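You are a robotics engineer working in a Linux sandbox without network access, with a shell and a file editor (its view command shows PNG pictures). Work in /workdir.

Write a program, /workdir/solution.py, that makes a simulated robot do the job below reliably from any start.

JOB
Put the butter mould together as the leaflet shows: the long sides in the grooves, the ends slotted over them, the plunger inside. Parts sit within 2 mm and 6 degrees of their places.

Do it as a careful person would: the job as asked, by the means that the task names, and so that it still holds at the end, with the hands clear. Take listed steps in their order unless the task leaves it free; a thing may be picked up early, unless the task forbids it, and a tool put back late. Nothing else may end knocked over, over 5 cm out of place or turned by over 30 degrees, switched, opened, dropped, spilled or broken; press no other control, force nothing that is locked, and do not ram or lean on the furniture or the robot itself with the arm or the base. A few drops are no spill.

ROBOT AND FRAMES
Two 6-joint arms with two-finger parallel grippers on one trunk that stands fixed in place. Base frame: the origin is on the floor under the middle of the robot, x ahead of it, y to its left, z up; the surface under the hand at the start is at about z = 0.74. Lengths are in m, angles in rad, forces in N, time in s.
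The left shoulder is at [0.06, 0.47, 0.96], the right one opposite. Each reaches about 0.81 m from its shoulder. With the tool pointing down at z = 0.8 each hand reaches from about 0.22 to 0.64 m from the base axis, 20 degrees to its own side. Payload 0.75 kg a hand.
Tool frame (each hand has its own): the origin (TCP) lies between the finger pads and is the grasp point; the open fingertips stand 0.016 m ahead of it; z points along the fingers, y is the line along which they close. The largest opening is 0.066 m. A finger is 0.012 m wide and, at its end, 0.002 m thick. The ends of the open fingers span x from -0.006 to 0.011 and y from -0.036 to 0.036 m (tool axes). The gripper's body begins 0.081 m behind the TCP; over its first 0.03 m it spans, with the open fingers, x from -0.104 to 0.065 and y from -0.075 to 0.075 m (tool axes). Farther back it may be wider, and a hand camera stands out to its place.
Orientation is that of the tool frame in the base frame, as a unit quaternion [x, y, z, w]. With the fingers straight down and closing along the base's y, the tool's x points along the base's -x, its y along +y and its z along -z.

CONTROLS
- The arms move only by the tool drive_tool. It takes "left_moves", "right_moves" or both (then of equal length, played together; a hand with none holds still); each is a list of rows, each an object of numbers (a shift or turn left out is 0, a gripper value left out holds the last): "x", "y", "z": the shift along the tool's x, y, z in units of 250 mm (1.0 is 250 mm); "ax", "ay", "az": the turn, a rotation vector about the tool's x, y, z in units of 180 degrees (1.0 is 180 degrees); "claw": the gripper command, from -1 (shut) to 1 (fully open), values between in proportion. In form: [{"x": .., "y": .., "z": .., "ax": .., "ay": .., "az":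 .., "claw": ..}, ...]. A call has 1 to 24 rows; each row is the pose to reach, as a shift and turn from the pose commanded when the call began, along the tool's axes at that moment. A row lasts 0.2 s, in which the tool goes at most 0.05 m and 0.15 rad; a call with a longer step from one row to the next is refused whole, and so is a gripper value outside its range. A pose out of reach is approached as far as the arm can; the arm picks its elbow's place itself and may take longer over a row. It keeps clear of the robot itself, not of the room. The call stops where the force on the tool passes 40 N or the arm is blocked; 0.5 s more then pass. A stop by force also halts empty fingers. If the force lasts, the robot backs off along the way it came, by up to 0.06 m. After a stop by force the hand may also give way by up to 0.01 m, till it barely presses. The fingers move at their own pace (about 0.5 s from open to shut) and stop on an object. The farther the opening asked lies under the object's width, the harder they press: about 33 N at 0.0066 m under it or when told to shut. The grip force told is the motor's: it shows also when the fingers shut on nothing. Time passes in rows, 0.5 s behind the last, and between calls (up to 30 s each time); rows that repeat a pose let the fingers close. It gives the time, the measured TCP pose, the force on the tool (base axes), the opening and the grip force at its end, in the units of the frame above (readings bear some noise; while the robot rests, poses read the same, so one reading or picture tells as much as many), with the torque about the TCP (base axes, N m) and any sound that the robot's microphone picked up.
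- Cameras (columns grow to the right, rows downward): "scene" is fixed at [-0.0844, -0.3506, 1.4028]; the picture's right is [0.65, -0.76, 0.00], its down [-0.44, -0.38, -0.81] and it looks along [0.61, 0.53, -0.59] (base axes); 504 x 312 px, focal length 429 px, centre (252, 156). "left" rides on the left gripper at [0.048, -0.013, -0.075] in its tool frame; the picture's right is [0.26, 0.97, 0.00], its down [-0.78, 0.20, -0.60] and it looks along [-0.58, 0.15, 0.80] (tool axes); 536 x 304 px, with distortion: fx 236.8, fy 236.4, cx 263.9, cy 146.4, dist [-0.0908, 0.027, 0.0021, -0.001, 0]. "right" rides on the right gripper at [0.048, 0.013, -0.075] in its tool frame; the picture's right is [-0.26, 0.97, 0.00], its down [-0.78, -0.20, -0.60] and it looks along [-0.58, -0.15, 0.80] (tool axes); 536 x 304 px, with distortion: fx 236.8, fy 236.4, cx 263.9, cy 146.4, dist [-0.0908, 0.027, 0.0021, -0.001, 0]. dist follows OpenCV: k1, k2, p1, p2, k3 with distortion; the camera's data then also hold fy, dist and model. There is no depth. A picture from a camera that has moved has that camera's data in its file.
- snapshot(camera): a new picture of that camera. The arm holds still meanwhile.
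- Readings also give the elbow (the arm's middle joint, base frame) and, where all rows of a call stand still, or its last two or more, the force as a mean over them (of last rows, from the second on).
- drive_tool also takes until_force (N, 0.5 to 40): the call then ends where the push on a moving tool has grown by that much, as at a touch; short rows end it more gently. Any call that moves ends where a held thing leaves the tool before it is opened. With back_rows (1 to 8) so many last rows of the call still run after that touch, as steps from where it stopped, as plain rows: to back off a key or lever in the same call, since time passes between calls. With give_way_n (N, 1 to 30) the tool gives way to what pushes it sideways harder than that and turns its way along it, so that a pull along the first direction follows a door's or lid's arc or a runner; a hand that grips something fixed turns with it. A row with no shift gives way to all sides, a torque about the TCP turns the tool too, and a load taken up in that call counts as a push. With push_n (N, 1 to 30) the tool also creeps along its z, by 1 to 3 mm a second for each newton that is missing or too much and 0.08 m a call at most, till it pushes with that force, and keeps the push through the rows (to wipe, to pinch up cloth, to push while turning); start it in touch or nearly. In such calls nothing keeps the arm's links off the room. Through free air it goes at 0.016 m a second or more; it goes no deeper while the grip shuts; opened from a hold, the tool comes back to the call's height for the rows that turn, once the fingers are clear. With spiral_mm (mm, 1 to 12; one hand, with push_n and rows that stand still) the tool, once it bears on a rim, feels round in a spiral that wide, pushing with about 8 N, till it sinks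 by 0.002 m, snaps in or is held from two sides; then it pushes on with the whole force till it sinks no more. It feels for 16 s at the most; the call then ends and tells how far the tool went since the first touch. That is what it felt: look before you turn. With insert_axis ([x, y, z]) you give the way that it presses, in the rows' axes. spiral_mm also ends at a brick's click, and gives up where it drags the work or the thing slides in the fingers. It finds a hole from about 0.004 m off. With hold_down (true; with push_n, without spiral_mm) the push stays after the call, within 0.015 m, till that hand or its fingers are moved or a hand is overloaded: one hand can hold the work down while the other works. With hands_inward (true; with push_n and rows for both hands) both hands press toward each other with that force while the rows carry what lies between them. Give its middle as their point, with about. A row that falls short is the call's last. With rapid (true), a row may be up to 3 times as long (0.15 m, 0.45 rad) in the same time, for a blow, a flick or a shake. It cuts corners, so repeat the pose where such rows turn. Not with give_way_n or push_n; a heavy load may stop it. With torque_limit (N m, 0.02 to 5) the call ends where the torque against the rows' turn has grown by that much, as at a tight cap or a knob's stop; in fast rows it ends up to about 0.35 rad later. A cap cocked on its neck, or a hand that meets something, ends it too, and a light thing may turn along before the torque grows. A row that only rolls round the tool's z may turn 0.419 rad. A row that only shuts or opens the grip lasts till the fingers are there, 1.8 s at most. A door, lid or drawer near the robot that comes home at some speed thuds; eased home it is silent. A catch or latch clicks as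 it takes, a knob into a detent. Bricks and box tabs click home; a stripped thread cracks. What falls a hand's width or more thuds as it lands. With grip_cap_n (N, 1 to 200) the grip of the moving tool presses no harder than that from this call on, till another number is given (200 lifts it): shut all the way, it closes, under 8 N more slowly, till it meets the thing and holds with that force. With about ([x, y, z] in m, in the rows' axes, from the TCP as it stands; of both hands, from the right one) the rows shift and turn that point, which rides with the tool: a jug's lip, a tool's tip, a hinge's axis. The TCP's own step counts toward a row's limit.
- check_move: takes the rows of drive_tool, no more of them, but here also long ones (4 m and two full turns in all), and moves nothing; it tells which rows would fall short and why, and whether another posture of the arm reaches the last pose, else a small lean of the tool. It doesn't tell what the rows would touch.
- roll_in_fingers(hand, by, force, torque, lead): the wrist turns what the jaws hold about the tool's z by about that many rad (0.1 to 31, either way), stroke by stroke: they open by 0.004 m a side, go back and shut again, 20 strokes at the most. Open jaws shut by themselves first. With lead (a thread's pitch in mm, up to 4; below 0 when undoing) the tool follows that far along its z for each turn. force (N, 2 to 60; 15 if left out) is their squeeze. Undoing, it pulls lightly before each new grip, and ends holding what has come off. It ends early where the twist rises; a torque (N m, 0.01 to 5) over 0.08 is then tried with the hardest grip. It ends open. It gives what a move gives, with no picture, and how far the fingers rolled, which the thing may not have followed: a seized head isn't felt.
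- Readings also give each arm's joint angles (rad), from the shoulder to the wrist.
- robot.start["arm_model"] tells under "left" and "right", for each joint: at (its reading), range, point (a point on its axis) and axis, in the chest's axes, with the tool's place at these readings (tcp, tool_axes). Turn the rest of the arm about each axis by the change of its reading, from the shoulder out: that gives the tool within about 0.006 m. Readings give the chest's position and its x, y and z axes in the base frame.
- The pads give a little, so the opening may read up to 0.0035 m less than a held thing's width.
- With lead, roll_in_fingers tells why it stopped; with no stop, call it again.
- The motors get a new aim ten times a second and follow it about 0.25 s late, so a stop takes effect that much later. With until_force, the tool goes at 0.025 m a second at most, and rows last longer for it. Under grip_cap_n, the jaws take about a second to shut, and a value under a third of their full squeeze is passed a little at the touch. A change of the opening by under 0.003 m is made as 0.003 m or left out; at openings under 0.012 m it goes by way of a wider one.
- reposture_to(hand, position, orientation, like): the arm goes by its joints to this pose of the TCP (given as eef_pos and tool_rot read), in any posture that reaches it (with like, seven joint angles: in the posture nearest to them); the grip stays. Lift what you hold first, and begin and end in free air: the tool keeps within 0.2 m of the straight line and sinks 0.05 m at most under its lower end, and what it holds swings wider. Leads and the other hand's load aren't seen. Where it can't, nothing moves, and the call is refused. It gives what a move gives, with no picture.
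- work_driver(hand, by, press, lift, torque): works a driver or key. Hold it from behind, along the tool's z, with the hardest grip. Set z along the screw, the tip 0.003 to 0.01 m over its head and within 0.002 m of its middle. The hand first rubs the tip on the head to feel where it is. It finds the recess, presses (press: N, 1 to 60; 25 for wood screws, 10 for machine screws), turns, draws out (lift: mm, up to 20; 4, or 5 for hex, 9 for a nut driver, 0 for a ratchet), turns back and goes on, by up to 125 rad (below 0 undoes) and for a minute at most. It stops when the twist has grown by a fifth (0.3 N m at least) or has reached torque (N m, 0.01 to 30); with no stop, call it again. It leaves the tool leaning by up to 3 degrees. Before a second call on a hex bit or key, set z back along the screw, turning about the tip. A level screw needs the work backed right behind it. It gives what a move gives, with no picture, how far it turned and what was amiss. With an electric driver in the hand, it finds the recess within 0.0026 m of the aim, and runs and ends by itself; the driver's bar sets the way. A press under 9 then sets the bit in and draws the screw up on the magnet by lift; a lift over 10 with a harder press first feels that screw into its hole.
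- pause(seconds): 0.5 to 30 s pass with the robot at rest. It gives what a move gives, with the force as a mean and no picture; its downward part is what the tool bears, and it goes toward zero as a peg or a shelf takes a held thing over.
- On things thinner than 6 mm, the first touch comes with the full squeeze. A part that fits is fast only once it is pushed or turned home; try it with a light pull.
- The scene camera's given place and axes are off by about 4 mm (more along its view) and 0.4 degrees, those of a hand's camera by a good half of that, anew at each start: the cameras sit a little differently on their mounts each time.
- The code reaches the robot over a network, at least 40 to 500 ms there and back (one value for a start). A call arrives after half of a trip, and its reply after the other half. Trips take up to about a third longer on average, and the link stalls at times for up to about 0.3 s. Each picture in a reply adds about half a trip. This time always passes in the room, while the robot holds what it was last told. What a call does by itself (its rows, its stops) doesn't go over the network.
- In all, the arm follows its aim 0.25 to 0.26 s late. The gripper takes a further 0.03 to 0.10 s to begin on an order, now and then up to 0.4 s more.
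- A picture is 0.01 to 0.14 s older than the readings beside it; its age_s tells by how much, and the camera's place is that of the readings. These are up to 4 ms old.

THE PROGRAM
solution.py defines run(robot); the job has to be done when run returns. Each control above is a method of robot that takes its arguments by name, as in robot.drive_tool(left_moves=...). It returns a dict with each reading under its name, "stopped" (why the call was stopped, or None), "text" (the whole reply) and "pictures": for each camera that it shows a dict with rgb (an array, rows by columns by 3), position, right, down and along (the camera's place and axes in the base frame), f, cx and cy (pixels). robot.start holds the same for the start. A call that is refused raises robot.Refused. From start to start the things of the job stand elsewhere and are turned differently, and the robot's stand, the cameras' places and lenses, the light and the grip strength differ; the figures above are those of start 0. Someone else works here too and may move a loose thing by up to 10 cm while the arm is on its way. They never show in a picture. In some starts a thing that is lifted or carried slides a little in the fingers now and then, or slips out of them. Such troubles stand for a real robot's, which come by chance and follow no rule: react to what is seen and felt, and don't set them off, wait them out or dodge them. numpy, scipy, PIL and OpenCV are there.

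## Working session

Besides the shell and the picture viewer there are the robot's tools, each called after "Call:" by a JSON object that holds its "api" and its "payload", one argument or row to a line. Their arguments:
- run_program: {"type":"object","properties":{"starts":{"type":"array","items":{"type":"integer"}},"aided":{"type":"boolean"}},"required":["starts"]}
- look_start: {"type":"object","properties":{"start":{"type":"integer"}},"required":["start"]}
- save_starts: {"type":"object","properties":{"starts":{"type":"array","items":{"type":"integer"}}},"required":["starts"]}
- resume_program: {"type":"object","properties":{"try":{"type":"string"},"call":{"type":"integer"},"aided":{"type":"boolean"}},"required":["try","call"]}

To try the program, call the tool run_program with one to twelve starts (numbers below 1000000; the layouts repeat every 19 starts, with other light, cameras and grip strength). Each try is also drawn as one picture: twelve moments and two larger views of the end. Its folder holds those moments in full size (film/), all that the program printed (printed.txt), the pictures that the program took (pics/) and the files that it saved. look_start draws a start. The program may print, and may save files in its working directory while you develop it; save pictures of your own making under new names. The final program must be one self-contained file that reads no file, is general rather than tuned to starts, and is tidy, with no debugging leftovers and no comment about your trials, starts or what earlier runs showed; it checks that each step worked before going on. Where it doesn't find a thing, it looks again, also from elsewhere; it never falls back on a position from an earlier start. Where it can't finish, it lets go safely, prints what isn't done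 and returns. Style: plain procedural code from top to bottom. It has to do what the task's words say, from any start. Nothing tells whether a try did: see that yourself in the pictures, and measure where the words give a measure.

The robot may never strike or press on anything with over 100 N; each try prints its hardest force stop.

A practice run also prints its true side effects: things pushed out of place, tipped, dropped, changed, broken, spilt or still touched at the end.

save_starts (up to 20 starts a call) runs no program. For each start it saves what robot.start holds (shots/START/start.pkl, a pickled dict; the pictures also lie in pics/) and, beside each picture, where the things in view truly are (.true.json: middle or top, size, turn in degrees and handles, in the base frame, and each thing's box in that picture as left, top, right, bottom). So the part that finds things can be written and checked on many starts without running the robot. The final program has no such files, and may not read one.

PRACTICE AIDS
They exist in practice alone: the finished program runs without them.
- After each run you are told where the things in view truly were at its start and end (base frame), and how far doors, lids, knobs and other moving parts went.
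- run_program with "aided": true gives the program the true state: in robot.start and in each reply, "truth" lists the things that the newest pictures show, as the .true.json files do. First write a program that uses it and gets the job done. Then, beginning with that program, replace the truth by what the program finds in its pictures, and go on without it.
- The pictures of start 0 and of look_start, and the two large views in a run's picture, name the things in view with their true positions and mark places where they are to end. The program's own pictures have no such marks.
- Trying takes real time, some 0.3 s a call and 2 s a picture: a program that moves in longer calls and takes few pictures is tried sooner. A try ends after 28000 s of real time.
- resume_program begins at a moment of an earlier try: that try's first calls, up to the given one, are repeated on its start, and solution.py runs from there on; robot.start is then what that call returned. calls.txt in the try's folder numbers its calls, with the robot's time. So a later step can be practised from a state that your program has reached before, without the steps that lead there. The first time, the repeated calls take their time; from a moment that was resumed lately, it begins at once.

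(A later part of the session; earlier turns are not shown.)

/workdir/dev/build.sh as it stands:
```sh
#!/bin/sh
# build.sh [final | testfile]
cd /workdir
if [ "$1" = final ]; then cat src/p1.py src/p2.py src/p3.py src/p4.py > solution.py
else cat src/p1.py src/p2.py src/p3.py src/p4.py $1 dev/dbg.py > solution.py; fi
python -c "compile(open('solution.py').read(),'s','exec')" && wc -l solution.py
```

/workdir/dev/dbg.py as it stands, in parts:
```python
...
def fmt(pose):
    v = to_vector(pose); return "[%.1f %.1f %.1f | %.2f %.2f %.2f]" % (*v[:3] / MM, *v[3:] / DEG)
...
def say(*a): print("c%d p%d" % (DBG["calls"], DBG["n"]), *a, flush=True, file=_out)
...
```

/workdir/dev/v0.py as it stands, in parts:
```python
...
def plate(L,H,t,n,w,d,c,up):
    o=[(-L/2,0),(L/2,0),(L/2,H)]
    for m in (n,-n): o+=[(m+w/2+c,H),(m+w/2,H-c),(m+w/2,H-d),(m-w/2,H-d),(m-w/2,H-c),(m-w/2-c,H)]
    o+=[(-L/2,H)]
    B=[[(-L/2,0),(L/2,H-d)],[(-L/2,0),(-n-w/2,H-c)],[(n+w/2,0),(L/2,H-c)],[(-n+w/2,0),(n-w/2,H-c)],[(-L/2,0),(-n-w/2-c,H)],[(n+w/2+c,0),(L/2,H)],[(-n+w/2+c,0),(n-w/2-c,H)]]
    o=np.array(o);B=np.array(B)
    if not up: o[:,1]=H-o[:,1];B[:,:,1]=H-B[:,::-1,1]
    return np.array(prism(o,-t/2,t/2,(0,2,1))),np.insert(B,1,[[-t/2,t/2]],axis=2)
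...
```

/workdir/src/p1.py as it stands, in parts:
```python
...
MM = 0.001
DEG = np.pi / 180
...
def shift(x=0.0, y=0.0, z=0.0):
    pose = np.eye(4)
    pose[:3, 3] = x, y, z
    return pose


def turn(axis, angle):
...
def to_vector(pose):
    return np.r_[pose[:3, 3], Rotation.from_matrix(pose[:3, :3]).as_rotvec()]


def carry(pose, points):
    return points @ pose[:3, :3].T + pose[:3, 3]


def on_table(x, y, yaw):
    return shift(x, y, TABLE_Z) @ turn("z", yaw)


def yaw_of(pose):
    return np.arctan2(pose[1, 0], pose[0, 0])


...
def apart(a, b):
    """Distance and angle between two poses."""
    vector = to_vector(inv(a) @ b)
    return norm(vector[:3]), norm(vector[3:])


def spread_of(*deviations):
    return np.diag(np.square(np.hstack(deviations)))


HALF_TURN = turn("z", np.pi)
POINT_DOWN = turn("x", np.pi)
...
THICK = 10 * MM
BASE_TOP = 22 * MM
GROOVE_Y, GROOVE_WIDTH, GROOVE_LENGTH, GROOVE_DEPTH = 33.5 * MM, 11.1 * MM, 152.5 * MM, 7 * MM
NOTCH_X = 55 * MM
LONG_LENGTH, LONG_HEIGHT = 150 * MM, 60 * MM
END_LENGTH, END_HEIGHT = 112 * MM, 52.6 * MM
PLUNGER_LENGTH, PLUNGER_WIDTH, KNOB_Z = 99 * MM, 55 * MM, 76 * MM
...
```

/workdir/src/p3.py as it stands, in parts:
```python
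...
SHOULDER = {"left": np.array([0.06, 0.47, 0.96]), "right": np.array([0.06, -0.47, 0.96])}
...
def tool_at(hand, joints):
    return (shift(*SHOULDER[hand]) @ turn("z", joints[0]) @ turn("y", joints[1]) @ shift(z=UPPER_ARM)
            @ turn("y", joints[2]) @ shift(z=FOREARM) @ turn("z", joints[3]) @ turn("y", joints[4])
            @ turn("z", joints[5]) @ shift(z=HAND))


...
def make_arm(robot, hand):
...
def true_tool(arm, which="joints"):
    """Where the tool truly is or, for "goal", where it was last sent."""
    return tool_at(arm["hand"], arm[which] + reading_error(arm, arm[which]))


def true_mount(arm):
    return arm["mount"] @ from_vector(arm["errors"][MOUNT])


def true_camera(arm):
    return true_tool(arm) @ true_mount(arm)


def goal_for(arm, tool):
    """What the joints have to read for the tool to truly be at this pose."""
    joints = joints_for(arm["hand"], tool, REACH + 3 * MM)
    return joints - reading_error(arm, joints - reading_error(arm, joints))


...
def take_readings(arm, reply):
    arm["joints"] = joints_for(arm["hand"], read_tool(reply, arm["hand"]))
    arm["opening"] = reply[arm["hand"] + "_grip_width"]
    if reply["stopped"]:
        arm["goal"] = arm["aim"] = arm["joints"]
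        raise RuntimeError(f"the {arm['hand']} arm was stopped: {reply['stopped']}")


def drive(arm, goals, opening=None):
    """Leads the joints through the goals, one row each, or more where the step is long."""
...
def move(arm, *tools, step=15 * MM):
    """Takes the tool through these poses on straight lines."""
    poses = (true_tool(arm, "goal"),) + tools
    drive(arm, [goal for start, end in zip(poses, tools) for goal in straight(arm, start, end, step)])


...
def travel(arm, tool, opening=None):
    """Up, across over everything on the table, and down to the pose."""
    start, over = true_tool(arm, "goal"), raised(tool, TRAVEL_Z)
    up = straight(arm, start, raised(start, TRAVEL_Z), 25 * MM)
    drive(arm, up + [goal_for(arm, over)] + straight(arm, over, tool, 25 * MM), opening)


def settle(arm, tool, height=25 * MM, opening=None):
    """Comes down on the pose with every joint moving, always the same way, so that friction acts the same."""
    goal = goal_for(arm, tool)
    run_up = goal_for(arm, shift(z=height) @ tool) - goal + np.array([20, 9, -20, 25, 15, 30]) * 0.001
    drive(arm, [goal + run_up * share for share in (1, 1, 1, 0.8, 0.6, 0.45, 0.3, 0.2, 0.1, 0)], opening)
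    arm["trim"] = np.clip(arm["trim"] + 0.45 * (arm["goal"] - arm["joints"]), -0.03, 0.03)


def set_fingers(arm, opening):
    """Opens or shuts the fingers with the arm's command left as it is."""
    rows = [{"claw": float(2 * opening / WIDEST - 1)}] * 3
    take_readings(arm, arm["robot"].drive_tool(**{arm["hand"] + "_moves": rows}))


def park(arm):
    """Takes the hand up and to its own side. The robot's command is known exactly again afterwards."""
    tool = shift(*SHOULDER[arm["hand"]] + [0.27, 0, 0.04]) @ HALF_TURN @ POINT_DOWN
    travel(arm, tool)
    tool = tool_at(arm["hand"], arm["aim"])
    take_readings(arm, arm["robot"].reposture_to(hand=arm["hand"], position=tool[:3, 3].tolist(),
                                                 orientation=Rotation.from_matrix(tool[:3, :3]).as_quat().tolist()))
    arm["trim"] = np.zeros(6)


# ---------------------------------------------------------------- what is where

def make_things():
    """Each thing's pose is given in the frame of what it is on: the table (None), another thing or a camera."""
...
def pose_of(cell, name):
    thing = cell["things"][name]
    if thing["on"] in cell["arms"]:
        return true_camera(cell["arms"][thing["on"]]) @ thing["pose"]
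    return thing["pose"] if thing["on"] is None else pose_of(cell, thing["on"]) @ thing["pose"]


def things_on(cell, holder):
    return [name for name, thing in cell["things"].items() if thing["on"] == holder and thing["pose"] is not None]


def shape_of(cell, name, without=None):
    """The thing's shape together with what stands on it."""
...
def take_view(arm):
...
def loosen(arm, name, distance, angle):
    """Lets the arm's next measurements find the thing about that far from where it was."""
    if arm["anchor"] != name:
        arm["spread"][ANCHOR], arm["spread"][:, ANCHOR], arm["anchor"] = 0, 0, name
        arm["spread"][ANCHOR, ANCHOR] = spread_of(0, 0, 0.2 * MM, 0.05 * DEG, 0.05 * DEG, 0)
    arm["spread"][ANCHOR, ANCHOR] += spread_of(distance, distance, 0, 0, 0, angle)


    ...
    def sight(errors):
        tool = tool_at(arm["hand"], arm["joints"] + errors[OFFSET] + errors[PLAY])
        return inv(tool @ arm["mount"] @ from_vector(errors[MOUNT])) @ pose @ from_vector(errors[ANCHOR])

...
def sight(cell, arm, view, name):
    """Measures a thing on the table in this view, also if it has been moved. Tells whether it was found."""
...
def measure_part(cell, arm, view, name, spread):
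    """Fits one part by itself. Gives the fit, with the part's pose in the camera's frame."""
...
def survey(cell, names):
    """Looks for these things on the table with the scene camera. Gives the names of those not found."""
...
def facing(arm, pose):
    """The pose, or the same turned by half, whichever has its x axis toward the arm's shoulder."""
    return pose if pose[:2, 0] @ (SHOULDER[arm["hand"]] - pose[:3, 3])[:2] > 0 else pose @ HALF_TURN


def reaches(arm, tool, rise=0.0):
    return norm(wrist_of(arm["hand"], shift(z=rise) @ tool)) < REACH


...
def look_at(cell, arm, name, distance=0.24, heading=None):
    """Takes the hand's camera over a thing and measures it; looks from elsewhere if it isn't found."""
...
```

```bash
cd /workdir
python - <<'E'
s=open('src/p3.py').read()
a=s.index('def park(arm):');b=s.index('# ---------------------------------------------------------------- what is where')
s=s[:a]+'''def relax(arm, lift=0.0):
    """Takes the load off a hand that presses on something, without moving it more than by the lift."""
    arm["goal"], arm["side"] = arm["joints"], np.zeros(6)
    drive(arm, [goal_for(arm, shift(z=lift) @ true_tool(arm)) if lift else arm["joints"]])


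def feel_for_hole(arm):
    """Presses straight down and feels round until the held part sinks in."""
    down = (true_tool(arm)[:3, :3].T @ [0, 0, -1]).tolist()
    reply = arm["robot"].drive_tool(**{arm["hand"] + "_moves": [{}] * 3}, push_n=5, spiral_mm=4, insert_axis=down)
    take_readings(arm, dict(reply, stopped=None))
    arm["goal"] = arm["aim"] = arm["joints"]


def renew_aim(arm):
    """Sends the arm, in free air, to where it is already aimed, so that its command is known exactly again."""
    tool = tool_at(arm["hand"], arm["aim"])
    take_readings(arm, arm["robot"].reposture_to(hand=arm["hand"], position=tool[:3, 3].tolist(),
                                                 orientation=Rotation.from_matrix(tool[:3, :3]).as_quat().tolist()))
    arm["trim"] = np.zeros(6)


def park(arm):
    """Takes the hand up and to its own side."""
    tool = shift(*SHOULDER[arm["hand"]] + [0.27, 0, 0.04]) @ HALF_TURN @ POINT_DOWN
    if apart(true_tool(arm), tool)[0] > 0.04:
        travel(arm, tool)
        renew_aim(arm)


'''+s[b:]
s=s.replace('''        arm["goal"] = arm["aim"] = arm["joints"]
        raise RuntimeError''','''        arm["goal"] = arm["aim"] = arm["joints"]
        raise RuntimeError''')
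open('src/p3.py','w').write(s)
E
cat > src/p4.py <<'E'


# ---------------------------------------------------------------- handling the parts

GRIPS = {"long": shift(20 * MM, 0, LONG_HEIGHT - 8 * MM), "end": shift(z=END_HEIGHT - 8 * MM),
         "plunger": shift(z=KNOB_Z)}
WIDTHS = {"long": THICK, "end": THICK, "plunger": 28 * MM}
# Middle, width and gripping height of the strip between a groove and the outer side.
RIMS = {"base": (53.3 * MM, 28.5 * MM, 33 * MM), "block": (41.8 * MM, 16.5 * MM, 29 * MM)}
ACROSS = turn("z", np.pi / 2)
# The places on the base, and how far above its place each kind of part meets the mouth that it goes into.
PLACES = {"long": [shift(0, side * GROOVE_Y, BASE_TOP - GROOVE_DEPTH) for side in (1, -1)],
          "end": [shift(side * NOTCH_X, 0, BASE_TOP) @ ACROSS for side in (1, -1)],
          "plunger": [shift(z=BASE_TOP)]}
MOUTHS = {"long": GROOVE_DEPTH, "end": 53 * MM, "plunger": 53 * MM}


def other_arm(cell, arm):
    return cell["arms"]["right" if arm["hand"] == "left" else "left"]


def put_on(cell, name, holder, pose):
    """Notes that the part is at this pose now, on that holder."""
    if holder in cell["arms"]:
        pose = inv(true_camera(cell["arms"][holder])) @ pose
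    elif holder:
        pose = inv(pose_of(cell, holder)) @ pose
    cell["things"][name].update(on=holder, pose=pose)


def grip_on(cell, arm, name):
    """The tool's pose in the frame of the part that it holds."""
    return inv(true_mount(arm) @ cell["things"][name]["pose"])


def clearance(cell, name, pose):
    """How far the thing would be from all else on the table at this pose."""
    own = carry(pose, shape_of(cell, name)["points"][::5])[:, :2]
    rest = np.vstack([carry(pose_of(cell, other), shape_of(cell, other)["points"][::5])[:, :2]
                      for other in things_on(cell, None) if other != name])
    return norm(own[:, None] - rest, axis=2).min()


def plan_grip(arm, pose, grip, most=36 * DEG, rise=30 * MM):
    """The tool's pose in the part's frame, leaning along the part as little as the arm's reach allows; or None."""
    for lean in np.arange(0, most + DEG, 3 * DEG):
        tool = inv(pose) @ facing(arm, pose) @ grip @ POINT_DOWN @ turn("y", -lean)
        if reaches(arm, pose @ tool, rise):
            return tool
    return None


def plan_part_grip(arm, kind, pose, most=36 * DEG):
    """The plunger's round knob can be taken from any side, but best with the fingers in line with its plate."""
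    if kind != "plunger":
        return plan_grip(arm, pose, GRIPS[kind], most)
    x, y, _ = SHOULDER[arm["hand"]] - pose[:3, 3]
    for swivel, limit in ((ACROSS, min(most, 9 * DEG)), (turn("z", np.arctan2(y, x) - yaw_of(pose)), most)):
        grip = plan_grip(arm, pose @ swivel, GRIPS[kind], limit)
        if grip is not None:
            return swivel @ grip
    return None


def close_in(cell, arm, name, grip, opening, tolerance):
    """Brings the open hand down to the grip on a thing on the table, measuring the thing again on the way."""
    for attempt in range(7):
        target = pose_of(cell, name) @ grip
        distance, angle = apart(true_tool(arm), target)
        if attempt and distance < tolerance and angle < 1.2 * DEG:
            return
        if not attempt or norm((true_tool(arm) - target)[:2, 3]) > 15 * MM or angle > 10 * DEG:
            travel(arm, shift(z=55 * MM) @ target, opening)
        else:
            settle(arm, target, 30 * MM)
        if not sight(cell, arm, take_view(arm), name):
            raise RuntimeError(f"the {name} was lost from sight")
    raise RuntimeError(f"the hand didn't get to its place at the {name}")


def let_go(arm, opening):
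    relax(arm)
    set_fingers(arm, opening)
    move(arm, true_tool(arm, "goal") @ shift(z=-45 * MM), step=10 * MM)


def check_hold(cell, arm, view, name):
    """Measures the part in the fingers again, since it may have slid."""
    thing = cell["things"][name]
    if abs(arm["opening"] - WIDTHS[thing["kind"]]) > 4 * MM:
        raise RuntimeError(f"the {name} isn't in the fingers")
    axes = np.kron(np.eye(2), grip_on(cell, arm, name)[:3, :3])
    fit = measure_part(cell, arm, view, name, axes @ spread_of(MM, MM, MM, 0.7 * DEG, DEG, 0.7 * DEG) @ axes.T)
    if fit["good"]:
        thing["pose"] = fit["pose"]
    return fit["good"]


def pick_up(cell, arm, name, grip):
    thing = cell["things"][name]
    holder, width = thing["on"] or name, WIDTHS[thing["kind"]]
    close_in(cell, arm, holder, (thing["pose"] if thing["on"] else np.eye(4)) @ grip, width + 26 * MM, 2.2 * MM)
    in_tool = inv(true_tool(arm)) @ pose_of(cell, name)
    in_tool = shift(y=-carry(in_tool, grip[:3, 3])[1]) @ in_tool
    set_fingers(arm, 0)
    if abs(arm["opening"] - width) > 4 * MM:
        let_go(arm, width + 26 * MM)
        raise RuntimeError(f"the fingers missed the {name}")
    put_on(cell, name, arm["hand"], true_tool(arm) @ in_tool)


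def lift(cell, arm, name):
    move(arm, shift(z=40 * MM) @ true_tool(arm, "goal"), step=8 * MM)
    check_hold(cell, arm, take_view(arm), name)


def drag(cell, arm, name, fits, farthest, widest_turn):
    """Takes the base or a draining block by its rim and draws it, as little as will do, to where fits(pose)."""
    pose = pose_of(cell, name)
    middle, width, height = RIMS[cell["things"][name]["kind"]]
    rim = shift(y=middle * np.sign(pose[:2, 1] @ (SHOULDER[arm["hand"]] - pose[:3, 3])[:2]))
    grips = (plan_grip(arm, pose @ rim, shift(along, 0, height), most)
             for along, most in ((0, 0), (20 * MM, 0), (35 * MM, 36 * DEG)))
    grip = next((rim @ grip for grip in grips if grip is not None), None)
    x, y, _ = SHOULDER[arm["hand"]] - pose[:3, 3]
    room = min(clearance(cell, name, pose) - 2 * MM, 25 * MM)
    moves = [(far, way, twist) for far in np.arange(0, farthest + MM, 10 * MM) for way in np.arange(-60, 61, 20) * DEG
             for twist in np.arange(-widest_turn, widest_turn + DEG, 5 * DEG)]
    for far, way, twist in sorted(moves, key=lambda move: move[0] + 0.002 * abs(move[1]) + 0.1 * abs(move[2])):
        step = far * np.array([np.cos(np.arctan2(y, x) + way), np.sin(np.arctan2(y, x) + way)])
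        path = [shift(*step * share) @ pose @ turn("z", twist * share) for share in (0.25, 0.5, 0.75, 1)]
        if grip is not None and fits(path[-1]) and min(clearance(cell, name, spot) for spot in path) > room:
            break
    else:
        raise RuntimeError(f"the {name} can't be brought within reach")
    close_in(cell, arm, name, grip, width + 7 * MM, 2.2 * MM)
    if apart(pose_of(cell, name), pose)[0] < 15 * MM:
        set_fingers(arm, 0)
        if abs(arm["opening"] - width) < 4 * MM:
            held = inv(true_tool(arm)) @ pose_of(cell, name)
            move(arm, path[-1] @ inv(pose) @ true_tool(arm, "goal"), step=8 * MM)
            pose = true_tool(arm) @ held
            cell["things"][name]["pose"] = on_table(*pose[:2, 3], yaw_of(pose))
            loosen(arm, name, 5 * MM, 2 * DEG)
    let_go(arm, width + 7 * MM)


def stand_aside(cell, arm, name):
    """Stands the held part on a free spot, from which the left hand can take it straight down."""
    kind, grip = cell["things"][name]["kind"], grip_on(cell, arm, name)
    best = (-1, None)
    for x in np.arange(0.30, 0.47, 0.02):
        for y in np.arange(-0.1, 0.7, 0.025):
            heading = np.arctan2(SHOULDER[arm["hand"]][1] - y, SHOULDER[arm["hand"]][0] - x)
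            for swing in (0, 0.6, -0.6):
                spot = on_table(x, y, heading + swing - yaw_of(grip))
                if reaches(arm, spot @ grip, 0.06) and reaches(cell["arms"]["left"], spot @ GRIPS[kind] @ POINT_DOWN, 0.1):
                    merit = min(clearance(cell, name, spot), 0.08) - 0.01 * abs(swing) - 0.02 * norm((spot - true_tool(arm))[:2, 3])
                    best = max(best, (merit, spot), key=lambda item: item[0])
    spot = best[1]
    travel(arm, shift(z=30 * MM) @ spot @ grip)
    check_hold(cell, arm, take_view(arm), name)
    grip = grip_on(cell, arm, name)
    settle(arm, shift(z=5 * MM) @ spot @ grip)
    move(arm, shift(z=-10 * MM) @ true_tool(arm, "goal"), step=2 * MM)
    pose = pose_of(cell, name)
    put_on(cell, name, None, on_table(*pose[:2, 3], yaw_of(pose)))
    let_go(arm, WIDTHS[kind] + 30 * MM)


def fetch(cell, name):
    """Gets the part into the left hand."""
    thing, left, right = cell["things"][name], cell["arms"]["left"], cell["arms"]["right"]
    for _ in range(6):
        pose, holder = pose_of(cell, name), thing["on"] or name
        arm = left
        if plan_part_grip(left, thing["kind"], shift(y=-10 * MM) @ pose, 18 * DEG) is None and pose[1, 3] < 0.05:
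            arm = right
        park(other_arm(cell, arm))
        look_at(cell, arm, holder)
        grip = plan_part_grip(arm, thing["kind"], pose_of(cell, name))
        if grip is None and holder != name:
            drag(cell, arm, holder, lambda spot: plan_part_grip(arm, thing["kind"], spot @ thing["pose"], 30 * DEG) is not None,
                 40 * MM, 20 * DEG)
        elif grip is not None:
            pick_up(cell, arm, name, grip)
            lift(cell, arm, name)
            if arm is left and grip[2, 2] < -np.cos(22 * DEG):
                return
            stand_aside(cell, arm, name)
    raise RuntimeError(f"the {name} is out of reach")


# ---------------------------------------------------------------- putting the mould together

def base_in_reach(arm, pose, spare=0.0):
    """Whether the arm reaches all the places straight down, with the base at this pose."""
    away = pose[:3, 3] - SHOULDER[arm["hand"]]
    pose = shift(*spare * away[:2] / norm(away[:2])) @ pose
    return all(reaches(arm, facing(arm, pose @ place) @ GRIPS[kind] @ POINT_DOWN, MOUTHS[kind] + 35 * MM)
               for kind in PLACES for place in PLACES[kind])


def bring_base(cell):
    left = cell["arms"]["left"]
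    for _ in range(4):
        look_at(cell, left, "base")
        if base_in_reach(left, pose_of(cell, "base")):
            return
        drag(cell, left, "base", lambda pose: base_in_reach(left, pose, 15 * MM), 0.25, 0)
    raise RuntimeError("the base is out of reach")


def misplacement(place, pose):
    """The shift and turn of a part from its place; both ways round are alike."""
    pose = inv(place) @ pose
    return to_vector(pose if pose[0, 0] > 0 else pose @ HALF_TURN)


def held_off_place(cell, arm, name, place):
    return misplacement(pose_of(cell, "base") @ place, pose_of(cell, name))


def measure_work(cell, arm, name):
    """Measures the base and the held part in one picture."""
    view = take_view(arm)
    if not sight(cell, arm, view, "base"):
        raise RuntimeError("the base was lost from sight")
    check_hold(cell, arm, view, name)


def mouth_of(cell, kind, place):
    """The place, moved to suit where the parts already on the base truly stand."""
    def off(kind):
        poses = [cell["things"][name]["pose"] for name in things_on(cell, "base") if cell["things"][name]["kind"] == kind]
        return np.mean([pose[:2, 3] for pose in poses], axis=0)

    if kind == "long":
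        return place
    return shift(off("long" if kind == "end" else "end")[0], off("long")[1]) @ place


def fit_in(cell, name, place):
    """Puts the part that the left hand holds into its place."""
    arm, thing = cell["arms"]["left"], cell["things"][name]
    kind = thing["kind"]
    mouth = mouth_of(cell, kind, place)
    if (pose_of(cell, "base") @ mouth @ grip_on(cell, arm, name))[:2, 0] @ (SHOULDER["left"] - pose_of(cell, "base")[:3, 3])[:2] < 0:
        mouth = mouth @ HALF_TURN

    def tool_over(height):
        return pose_of(cell, "base") @ mouth @ shift(z=height) @ grip_on(cell, arm, name)

    for attempt in range(4):
        for back, height in ((60 * MM, 70 * MM), (50 * MM, 20 * MM)):
            tool = tool_over(MOUTHS[kind] + height)
            tool = shift(*back * tool[:2, 0]) @ tool
            travel(arm, tool) if height > 30 * MM else settle(arm, tool)
            measure_work(cell, arm, name)
        for count in range(9):
            settle(arm, tool_over(MOUTHS[kind] + 2.5 * MM))
            if count < 2:
                measure_work(cell, arm, name)
            off = held_off_place(cell, arm, name, mouth)
            say("HOVER", off / np.repeat([MM, DEG], 3))
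            if count and norm(off[:2]) < (0.5 + 0.1 * count) * MM and abs(off[5]) < 0.3 * DEG:
                break
        depth = MOUTHS[kind] + 2.5 * MM
        for stage in (8 * MM, 24 * MM, 30 * MM):
            down = min(stage, depth + 3 * MM)
            depth -= down
            if down > 0.5 * MM:
                move(arm, shift(z=-down) @ true_tool(arm, "goal"), step=2.5 * MM)
                off = held_off_place(cell, arm, name, mouth)
                say("DOWN", depth / MM, off / np.repeat([MM, DEG], 3))
                if off[2] > max(depth, 0) + 3.5 * MM:
                    break
        felt = off[2] > 2.5 * MM
        if felt:
            relax(arm)
            feel_for_hole(arm)
            say("FELT", held_off_place(cell, arm, name, mouth) / np.repeat([MM, DEG], 3))
        loosen(arm, "base", 2 * MM, 0.5 * DEG)
        relax(arm)
        measure_work(cell, arm, name)
        off = held_off_place(cell, arm, name, place)
        say("SEAT", name, attempt, off / np.repeat([MM, DEG], 3))
        if off[2] < 2.5 * MM and abs(off[3:5]).max() < 3 * DEG:
            put_on(cell, name, "base", pose_of(cell, "base") @ place @ shift(*off[:2]))
            let_go(arm, WIDTHS[kind] + 24 * MM)
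            if felt:
                renew_aim(arm)
            return
        move(arm, shift(z=MOUTHS[kind] + 25 * MM - off[2]) @ true_tool(arm), step=8 * MM)
        renew_aim(arm)
    raise RuntimeError(f"the {name} didn't go in")


def inspect(cell, name, place):
    """Measures how far the part is off its place."""
    left = cell["arms"]["left"]
    view = look_at(cell, left, "base", 0.21, yaw_of(facing(left, pose_of(cell, "base") @ turn("z", 50 * DEG))))
    fit = measure_part(cell, left, view, name, spread_of([2 * MM] * 3, [2 * DEG] * 3))
    off = misplacement(pose_of(cell, "base") @ place, true_camera(left) @ fit["pose"])
    say("INSPECT", name, fit["good"], off / np.repeat([MM, DEG], 3))
    put_on(cell, name, "base", pose_of(cell, "base") @ place @ shift(*off[:2]))


def run(robot):
    cell = {"robot": robot, "things": make_things(), "arms": {hand: make_arm(robot, hand) for hand in SHOULDER}}
    for arm in cell["arms"].values():
        park(arm)
    say(survey(cell, ["base", "long rack", "end rack", "plunger"]))
    bring_base(cell)
    for kind, places in PLACES.items():
        for place in places:
            names = [name for name, thing in cell["things"].items() if thing["kind"] == kind and thing["on"] != "base"]
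            name = min(names, key=lambda name: min(norm(pose_of(cell, name)[:3, 3] - shoulder) for shoulder in SHOULDER.values()))
            fetch(cell, name)
            fit_in(cell, name, place)
            inspect(cell, name, place)
    for name in things_on(cell, "base"):
        say(name, fmt(cell["things"][name]["pose"]))
    park(cell["arms"]["left"])
E
dev/build.sh
```

```text
1225 solution.py
```

Call:
{"api": "run_program", "payload": {
  "starts": [9,3,1],
  "aided": true
}}

```text
start 9: the program crashed; ended at 315 s after 135 calls; force stops 0; side effects: bm end1 is still touched; picture: runs/016_start9/film.png
truly, at the start (base frame, m): butter mould base middle [0.489, 0.155, 0.751], turned 54.0 degrees; long mould side middle [0.425, 0.592, 0.778], turned 20.0 degrees; short mould end middle [0.537, -0.049, 0.774], turned -24.0 degrees; long mould side middle [0.444, 0.539, 0.778], turned 20.0 degrees; short mould end middle [0.515, -0.101, 0.774], turned -24.0 degrees; butter mould plunger middle [0.519, 0.343, 0.783], turned 169.0 degrees; draining block middle [0.526, -0.075, 0.75], turned -114.0 degrees; new flame crown middle [0.5, -0.33, 0.747], turned -90.0 degrees; leaflet middle [0.752, 0.222, 0.873], turned -92.0 degrees; draining block middle [0.434, 0.565, 0.75], turned -70.0 degrees
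truly, at the end (base frame, m): butter mould base middle [0.489, 0.154, 0.751], turned 55.0 degrees; long mould side middle [0.466, 0.169, 0.786], turned -125.0 degrees; short mould end middle [0.537, -0.05, 0.774], turned -24.0 degrees; long mould side middle [0.522, 0.131, 0.786], turned -125.0 degrees; short mould end middle [0.529, 0.192, 0.804], turned 146.0 degrees; butter mould plunger middle [0.519, 0.343, 0.783], turned 169.0 degrees; leaflet middle [0.752, 0.222, 0.873], turned -92.0 degrees; draining block middle [0.525, -0.076, 0.75], turned -114.0 degrees; knurled brass nut middle [0.46, -0.45, 0.746], turned -90.0 degrees; burnt flame crown middle [0.46, -0.54, 0.747], turned -90.0 degrees; pan support middle [0.6, -0.46, 0.759], turned -90.0 degrees; draining block middle [0.434, 0.565, 0.75], turned -70.0 degrees
cpu 8 s, pictures 42
Traceback (most recent call last):
  File "solution.py", line 1220, in run
    try: _run(Spy(robot))
         ~~~~^^^^^^^^^^^^
  File "solution.py", line 1161, in run
    fit_in(cell, name, place)
    ~~~~~~^^^^^^^^^^^^^^^^^^^
  File "solution.py", line 1126, in fit_in
    measure_work(cell, arm, name)
    ~~~~~~~~~~~~^^^^^^^^^^^^^^^^^
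  File "solution.py", line 1069, in measure_work
    raise RuntimeError("the base was lost from sight")
RuntimeError: the base was lost from sight

start 3: the program crashed; ended at 140 s after 69 calls; force stops 0; side effects: none; picture: runs/016_start3/film.png
truly, at the start (base frame, m): butter mould base middle [0.459, 0.114, 0.751], turned 48.0 degrees; long mould side middle [0.496, 0.619, 0.778], turned 18.0 degrees; short mould end middle [0.655, -0.172, 0.774], turned -39.0 degrees; long mould side middle [0.514, 0.566, 0.778], turned 18.0 degrees; short mould end middle [0.62, -0.216, 0.774], turned -39.0 degrees; butter mould plunger middle [0.595, 0.422, 0.783], turned -9.0 degrees; new flame crown middle [0.5, -0.43, 0.747], turned -90.0 degrees; draining block middle [0.638, -0.194, 0.75], turned -129.0 degrees; knurled brass nut middle [0.46, -0.55, 0.746], turned -90.0 degrees; enamel burner cap middle [0.64, -0.42, 0.744], turned -90.0 degrees
truly, at the end (base frame, m): butter mould base middle [0.459, 0.114, 0.751], turned 48.0 degrees; long mould side middle [0.434, 0.136, 0.785], turned 48.0 degrees; short mould end middle [0.655, -0.172, 0.774], turned -39.0 degrees; long mould side middle [0.483, 0.092, 0.785], turned -132.0 degrees; short mould end middle [0.62, -0.216, 0.774], turned -39.0 degrees; butter mould plunger middle [0.595, 0.422, 0.783], turned -9.0 degrees; knurled brass nut middle [0.46, -0.55, 0.746], turned -90.0 degrees; new flame crown middle [0.5, -0.43, 0.747], turned -90.0 degrees; burnt flame crown middle [0.46, -0.64, 0.747], turned -90.0 degrees; leaflet middle [0.808, 0.141, 0.873], turned -91.0 degrees; pan support middle [0.6, -0.56, 0.759], turned -90.0 degrees; enamel burner cap middle [0.64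, -0.42, 0.744], turned -90.0 degrees; draining block middle [0.638, -0.194, 0.75], turned -129.0 degrees
cpu 5 s, pictures 22
Traceback (most recent call last):
  File "solution.py", line 1220, in run
    try: _run(Spy(robot))
         ~~~~^^^^^^^^^^^^
  File "solution.py", line 1159, in run
    name = min(names, key=lambda name: min(norm(pose_of(cell, name)[:3, 3] - shoulder) for shoulder in SHOULDER.values()))
  File "solution.py", line 1159, in <lambda>
    name = min(names, key=lambda name: min(norm(pose_of(cell, name)[:3, 3] - shoulder) for shoulder in SHOULDER.values()))
                                       ~~~^^^^^^^^^^^^^^^^^^^^^^^^^^^^^^^^^^^^^^^^^^^^^^^^^^^^^^^^^^^^^^^^^^^^^^^^^^^^^^^
  File "solution.py", line 1159, in <genexpr>
    name = min(names, key=lambda name: min(norm(pose_of(cell, name)[:3, 3] - shoulder) for shoulder in SHOULDER.values()))
                                                ~~~~~~~^^^^^^^^^^^^
  File "solution.py", line 667, in pose_of
    return thing["pose"] if thing["on"] is None else pose_of(cell, thing["on"]) @ thing["pose"]
                                                     ~~~~~~~~~~~~~~~~~~~~~~~~~~~^~~~~~~~~~~~~~~
ValueError: matmul: Input operand 0 does not have enough dimensions (has 0, gufunc core with signature (n?,k),(k,m?)->(n?,m?) requires 1)

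start 1: the program crashed; ended at 43 s after 21 calls; force stops 0; side effects: none; picture: runs/016_start1/film.png
truly, at the start (base frame, m): butter mould base middle [0.553, 0.09, 0.751], turned 127.0 degrees; long mould side middle [0.51, 0.559, 0.778], turned 2.0 degrees; short mould end middle [0.601, -0.206, 0.774], turned -30.0 degrees; long mould side middle [0.512, 0.503, 0.778], turned 2.0 degrees; short mould end middle [0.573, -0.254, 0.774], turned -30.0 degrees; butter mould plunger middle [0.637, 0.357, 0.783], turned 32.0 degrees; draining block middle [0.511, 0.531, 0.75], turned -88.0 degrees; draining block middle [0.587, -0.23, 0.75], turned -120.0 degrees
truly, at the end (base frame, m): butter mould base middle [0.576, 0.168, 0.751], turned 128.0 degrees; long mould side middle [0.51, 0.559, 0.778], turned 2.0 degrees; short mould end middle [0.601, -0.206, 0.774], turned -30.0 degrees; long mould side middle [0.512, 0.503, 0.778], turned 2.0 degrees; short mould end middle [0.573, -0.254, 0.774], turned -30.0 degrees; butter mould plunger middle [0.637, 0.357, 0.783], turned 32.0 degrees; new flame crown middle [0.55, -0.48, 0.747], turned -90.0 degrees; knurled brass nut middle [0.51, -0.6, 0.746], turned -90.0 degrees; leaflet middle [0.847, 0.062, 0.873], turned -98.0 degrees; draining block middle [0.587, -0.23, 0.75], turned -120.0 degrees; pan support middle [0.65, -0.61, 0.759], turned -90.0 degrees; enamel burner cap middle [0.69, -0.47, 0.744], turned -90.0 degrees
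cpu 6 s, pictures 9
Traceback (most recent call last):
  File "solution.py", line 1220, in run
    try: _run(Spy(robot))
         ~~~~^^^^^^^^^^^^
  File "solution.py", line 1155, in run
    bring_base(cell)
    ~~~~~~~~~~^^^^^^
  File "solution.py", line 1051, in bring_base
    drag(cell, left, "base", lambda pose: base_in_reach(left, pose, 15 * MM), 0.25, 0)
    ~~~~^^^^^^^^^^^^^^^^^^^^^^^^^^^^^^^^^^^^^^^^^^^^^^^^^^^^^^^^^^^^^^^^^^^^^^^^^^^^^^
  File "solution.py", line 977, in drag
    close_in(cell, arm, name, grip, width + 7 * MM, 2.2 * MM)
    ~~~~~~~~^^^^^^^^^^^^^^^^^^^^^^^^^^^^^^^^^^^^^^^^^^^^^^^^^
  File "solution.py", line 919, in close_in
    raise RuntimeError(f"the hand didn't get to its place at the {name}")
RuntimeError: the hand didn't get to its place at the base
```

```bash
cd /workdir; ls; cat dev/build.sh; wc -l src/*.py dev/*.py; cat src/p1.py
```

```text
dev
pics
runs
shots
solution.py
src
start0
#!/bin/sh
# build.sh [final | testfile]
cd /workdir
if [ "$1" = final ]; then cat src/p1.py src/p2.py src/p3.py src/p4.py > solution.py
else cat src/p1.py src/p2.py src/p3.py src/p4.py $1 dev/dbg.py > solution.py; fi
python -c "compile(open('solution.py').read(),'s','exec')" && wc -l solution.py
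   174 src/p1.py
   290 src/p2.py
   377 src/p3.py
   324 src/p4.py
    24 dev/an1.py
    24 dev/an2.py
    29 dev/an3.py
    30 dev/cal0.py
    28 dev/cal1.py
    28 dev/col.py
    60 dev/dbg.py
    34 dev/e1.py
    29 dev/e2.py
    21 dev/e3.py
    40 dev/e4.py
    46 dev/e5.py
    25 dev/fing.py
    56 dev/fing2.py
    33 dev/geo.py
    28 dev/ov.py
    48 dev/probe_lib.py
    13 dev/sheet.py
    19 dev/t_scene.py
   112 dev/v0.py
    10 dev/z.py
  1902 total
"""Puts the butter mould together: long sides, ends, plunger.

The parts are found by colour and then measured by fitting their edges in the hand cameras' pictures. The same
measurements calibrate the arms. The left hand does all the fitting; what it can't reach is brought to it first.
Poses are 4x4 matrices in the robot's base frame. A part's frame has its origin in the middle of its underside,
x along its length and z up.
"""
import cv2
import numpy as np
from numpy.linalg import inv, norm
from scipy.spatial.transform import Rotation

MM = 0.001
DEG = np.pi / 180
TABLE_Z = 0.74


# ---------------------------------------------------------------- poses

def shift(x=0.0, y=0.0, z=0.0):
    pose = np.eye(4)
    pose[:3, 3] = x, y, z
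    return pose


def turn(axis, angle):
    i, j = {"x": (1, 2), "y": (2, 0), "z": (0, 1)}[axis]
    pose = np.eye(4)
    pose[i, i] = pose[j, j] = np.cos(angle)
    pose[j, i] = np.sin(angle)
    pose[i, j] = -pose[j, i]
    return pose


def from_vector(vector):
    """The pose of a shift and a rotation vector."""
    pose = shift(*vector[:3])
    pose[:3, :3] = Rotation.from_rotvec(vector[3:]).as_matrix()
    return pose


def to_vector(pose):
    return np.r_[pose[:3, 3], Rotation.from_matrix(pose[:3, :3]).as_rotvec()]


def carry(pose, points):
    return points @ pose[:3, :3].T + pose[:3, 3]


def on_table(x, y, yaw):
    return shift(x, y, TABLE_Z) @ turn("z", yaw)


def yaw_of(pose):
    return np.arctan2(pose[1, 0], pose[0, 0])


def wrap(angle, period=2 * np.pi):
    return (angle + period / 2) % period - period / 2


def apart(a, b):
    """Distance and angle between two poses."""
    vector = to_vector(inv(a) @ b)
    return norm(vector[:3]), norm(vector[3:])


def spread_of(*deviations):
    return np.diag(np.square(np.hstack(deviations)))


HALF_TURN = turn("z", np.pi)
POINT_DOWN = turn("x", np.pi)


# ---------------------------------------------------------------- shapes of the things

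TABLE, WOOD, BLOCK, GROOVE = range(4)
THICK = 10 * MM
BASE_TOP = 22 * MM
GROOVE_Y, GROOVE_WIDTH, GROOVE_LENGTH, GROOVE_DEPTH = 33.5 * MM, 11.1 * MM, 152.5 * MM, 7 * MM
NOTCH_X = 55 * MM
LONG_LENGTH, LONG_HEIGHT = 150 * MM, 60 * MM
END_LENGTH, END_HEIGHT = 112 * MM, 52.6 * MM
PLUNGER_LENGTH, PLUNGER_WIDTH, KNOB_Z = 99 * MM, 55 * MM, 76 * MM
RACK_Y, RACK_FLOOR = 28 * MM, 8 * MM


def box(x0, x1, y0, y1, z0, z1):
    return np.array([[x0, y0, z0], [x1, y1, z1]])


def corners(block):
    return np.array([[x, y, z] for x in block[:, 0] for y in block[:, 1] for z in block[:, 2]])


def box_edges(block):
    points = corners(block)
    return [(points[i], points[i + step]) for step in (1, 2, 4) for i in range(8) if not i & step]


def make_shape(edges, boxes, stuff):
    """A shape is points along its edges, for fitting, and boxes of some stuff, for what hides what."""
    points, tangents = [], []
    for a, b in edges:
        count = int(norm(b - a) / (2 * MM))
        points += [a + (b - a) * i / count for i in range(1, count)]
        tangents += [(b - a) / norm(b - a)] * max(count - 1, 0)
    return {"points": np.array(points), "tangents": np.array(tangents), "boxes": np.array(boxes),
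            "stuff": np.array(stuff)}


def join(*parts):
    """One shape out of (shape, pose) pairs that stand square to each other."""
    return {"points": np.vstack([carry(pose, shape["points"]) for shape, pose in parts]),
            "tangents": np.vstack([shape["tangents"] @ pose[:3, :3].T for shape, pose in parts]),
            "boxes": np.vstack([np.sort(carry(pose, shape["boxes"]), axis=1) for shape, pose in parts]),
            "stuff": np.concatenate([shape["stuff"] for shape, _ in parts])}


def board_shape(length, height, notch_x, notches_up):
    """A board on its edge, with two chamfered notches."""
    half, gap, lead, floor, neck = length / 2, 5.55 * MM, 7.2 * MM, height - 26.8 * MM, height - 3 * MM
    outline = [(-half, 0), (half, 0), (half, height)]
    for x in (notch_x, -notch_x):
        outline += [(x + lead, height), (x + gap, neck), (x + gap, floor), (x - gap, floor), (x - gap, neck),
                    (x - lead, height)]
    outline = np.array(outline + [(-half, height)])
    faces = [np.insert(outline, 1, y, axis=1) for y in (-THICK / 2, THICK / 2)]
    edges = [pair for face in faces for pair in zip(face, np.roll(face, 1, axis=0))] + list(zip(*faces))
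    spans = [(-half, half, floor)]
    for side, top in ((gap, neck), (lead, height)):
        spans += [(-half, -notch_x - side, top), (side - notch_x, notch_x - side, top), (notch_x + side, half, top)]
    boxes = [box(x0, x1, -THICK / 2, THICK / 2, 0, top) for x0, x1, top in spans]
    shape = make_shape(edges, boxes, [WOOD] * len(boxes))
    return shape if notches_up else join((shape, shift(z=height) @ turn("x", np.pi)))


def base_shape(open_grooves):
    slab = box(-95 * MM, 95 * MM, -67.5 * MM, 67.5 * MM, 0, BASE_TOP)
    grooves = [box(-GROOVE_LENGTH / 2, GROOVE_LENGTH / 2, y - GROOVE_WIDTH / 2, y + GROOVE_WIDTH / 2,
                   BASE_TOP - MM, BASE_TOP + 0.02 * MM) for y in open_grooves]
    rims = [(a, b) for groove in grooves for a, b in box_edges(groove) if min(a[2], b[2]) > BASE_TOP]
    return make_shape(box_edges(slab) + rims, [slab] + grooves, [WOOD] + [GROOVE] * len(grooves))


def plunger_shape():
    plate = box(-PLUNGER_LENGTH / 2, PLUNGER_LENGTH / 2, -PLUNGER_WIDTH / 2, PLUNGER_WIDTH / 2, 0, THICK)
    boxes = [plate]
    for radius, z0, z1 in ((9 * MM, THICK, 67 * MM), (14 * MM, 67 * MM, 85 * MM)):
        for a, b in ((0.97, 0.35), (0.73, 0.73), (0.35, 0.97)):
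            boxes.append(box(-a * radius, a * radius, -b * radius, b * radius, z0, z1))
    return make_shape(box_edges(plate), boxes, [WOOD] * len(boxes))


def block_shape():
    slab = box(-45 * MM, 45 * MM, -50 * MM, 50 * MM, 0, 20 * MM)
    return make_shape(box_edges(slab), [slab], [BLOCK])


SHAPES = {"long": board_shape(LONG_LENGTH, LONG_HEIGHT, NOTCH_X, True),
          "end": board_shape(END_LENGTH, END_HEIGHT, GROOVE_Y, False),
          "plunger": plunger_shape(),
          "block": block_shape()}

# One finger as convex hulls in the tool frame, y counted outward from its pad.
FINGER = [MM * np.array(hull) for hull in (
    [(8.3, 0.2, 16.6), (-1.9, 0.1, 15.7), (6, 2, 16), (-5.8, 2.5, 15.9), (-25.2, 6.6, -48.9), (16.4, 23, -28.5),
     (2.8, 25.8, -24.8), (11.2, 1.3, -22.6)],
    [(17.3, 3.8, -43.8), (25, 6, -45), (27, 7, -52), (-5.6, 7.3, -45.9), (14, 25, -33), (18.1, 25, -34.2),
     (26.9, 25.8, -46.6), (27.2, 26, -52.4), (-13.5, 24.8, -38.4)],
    [(27, 7, -52), (27.7, 25.6, -53.3), (10.4, 3.2, -73.8), (12.5, 29.2, -65.3), (-24.6, 6.3, -50.5),
     (-7.3, 1.5, -71.4)])]
```

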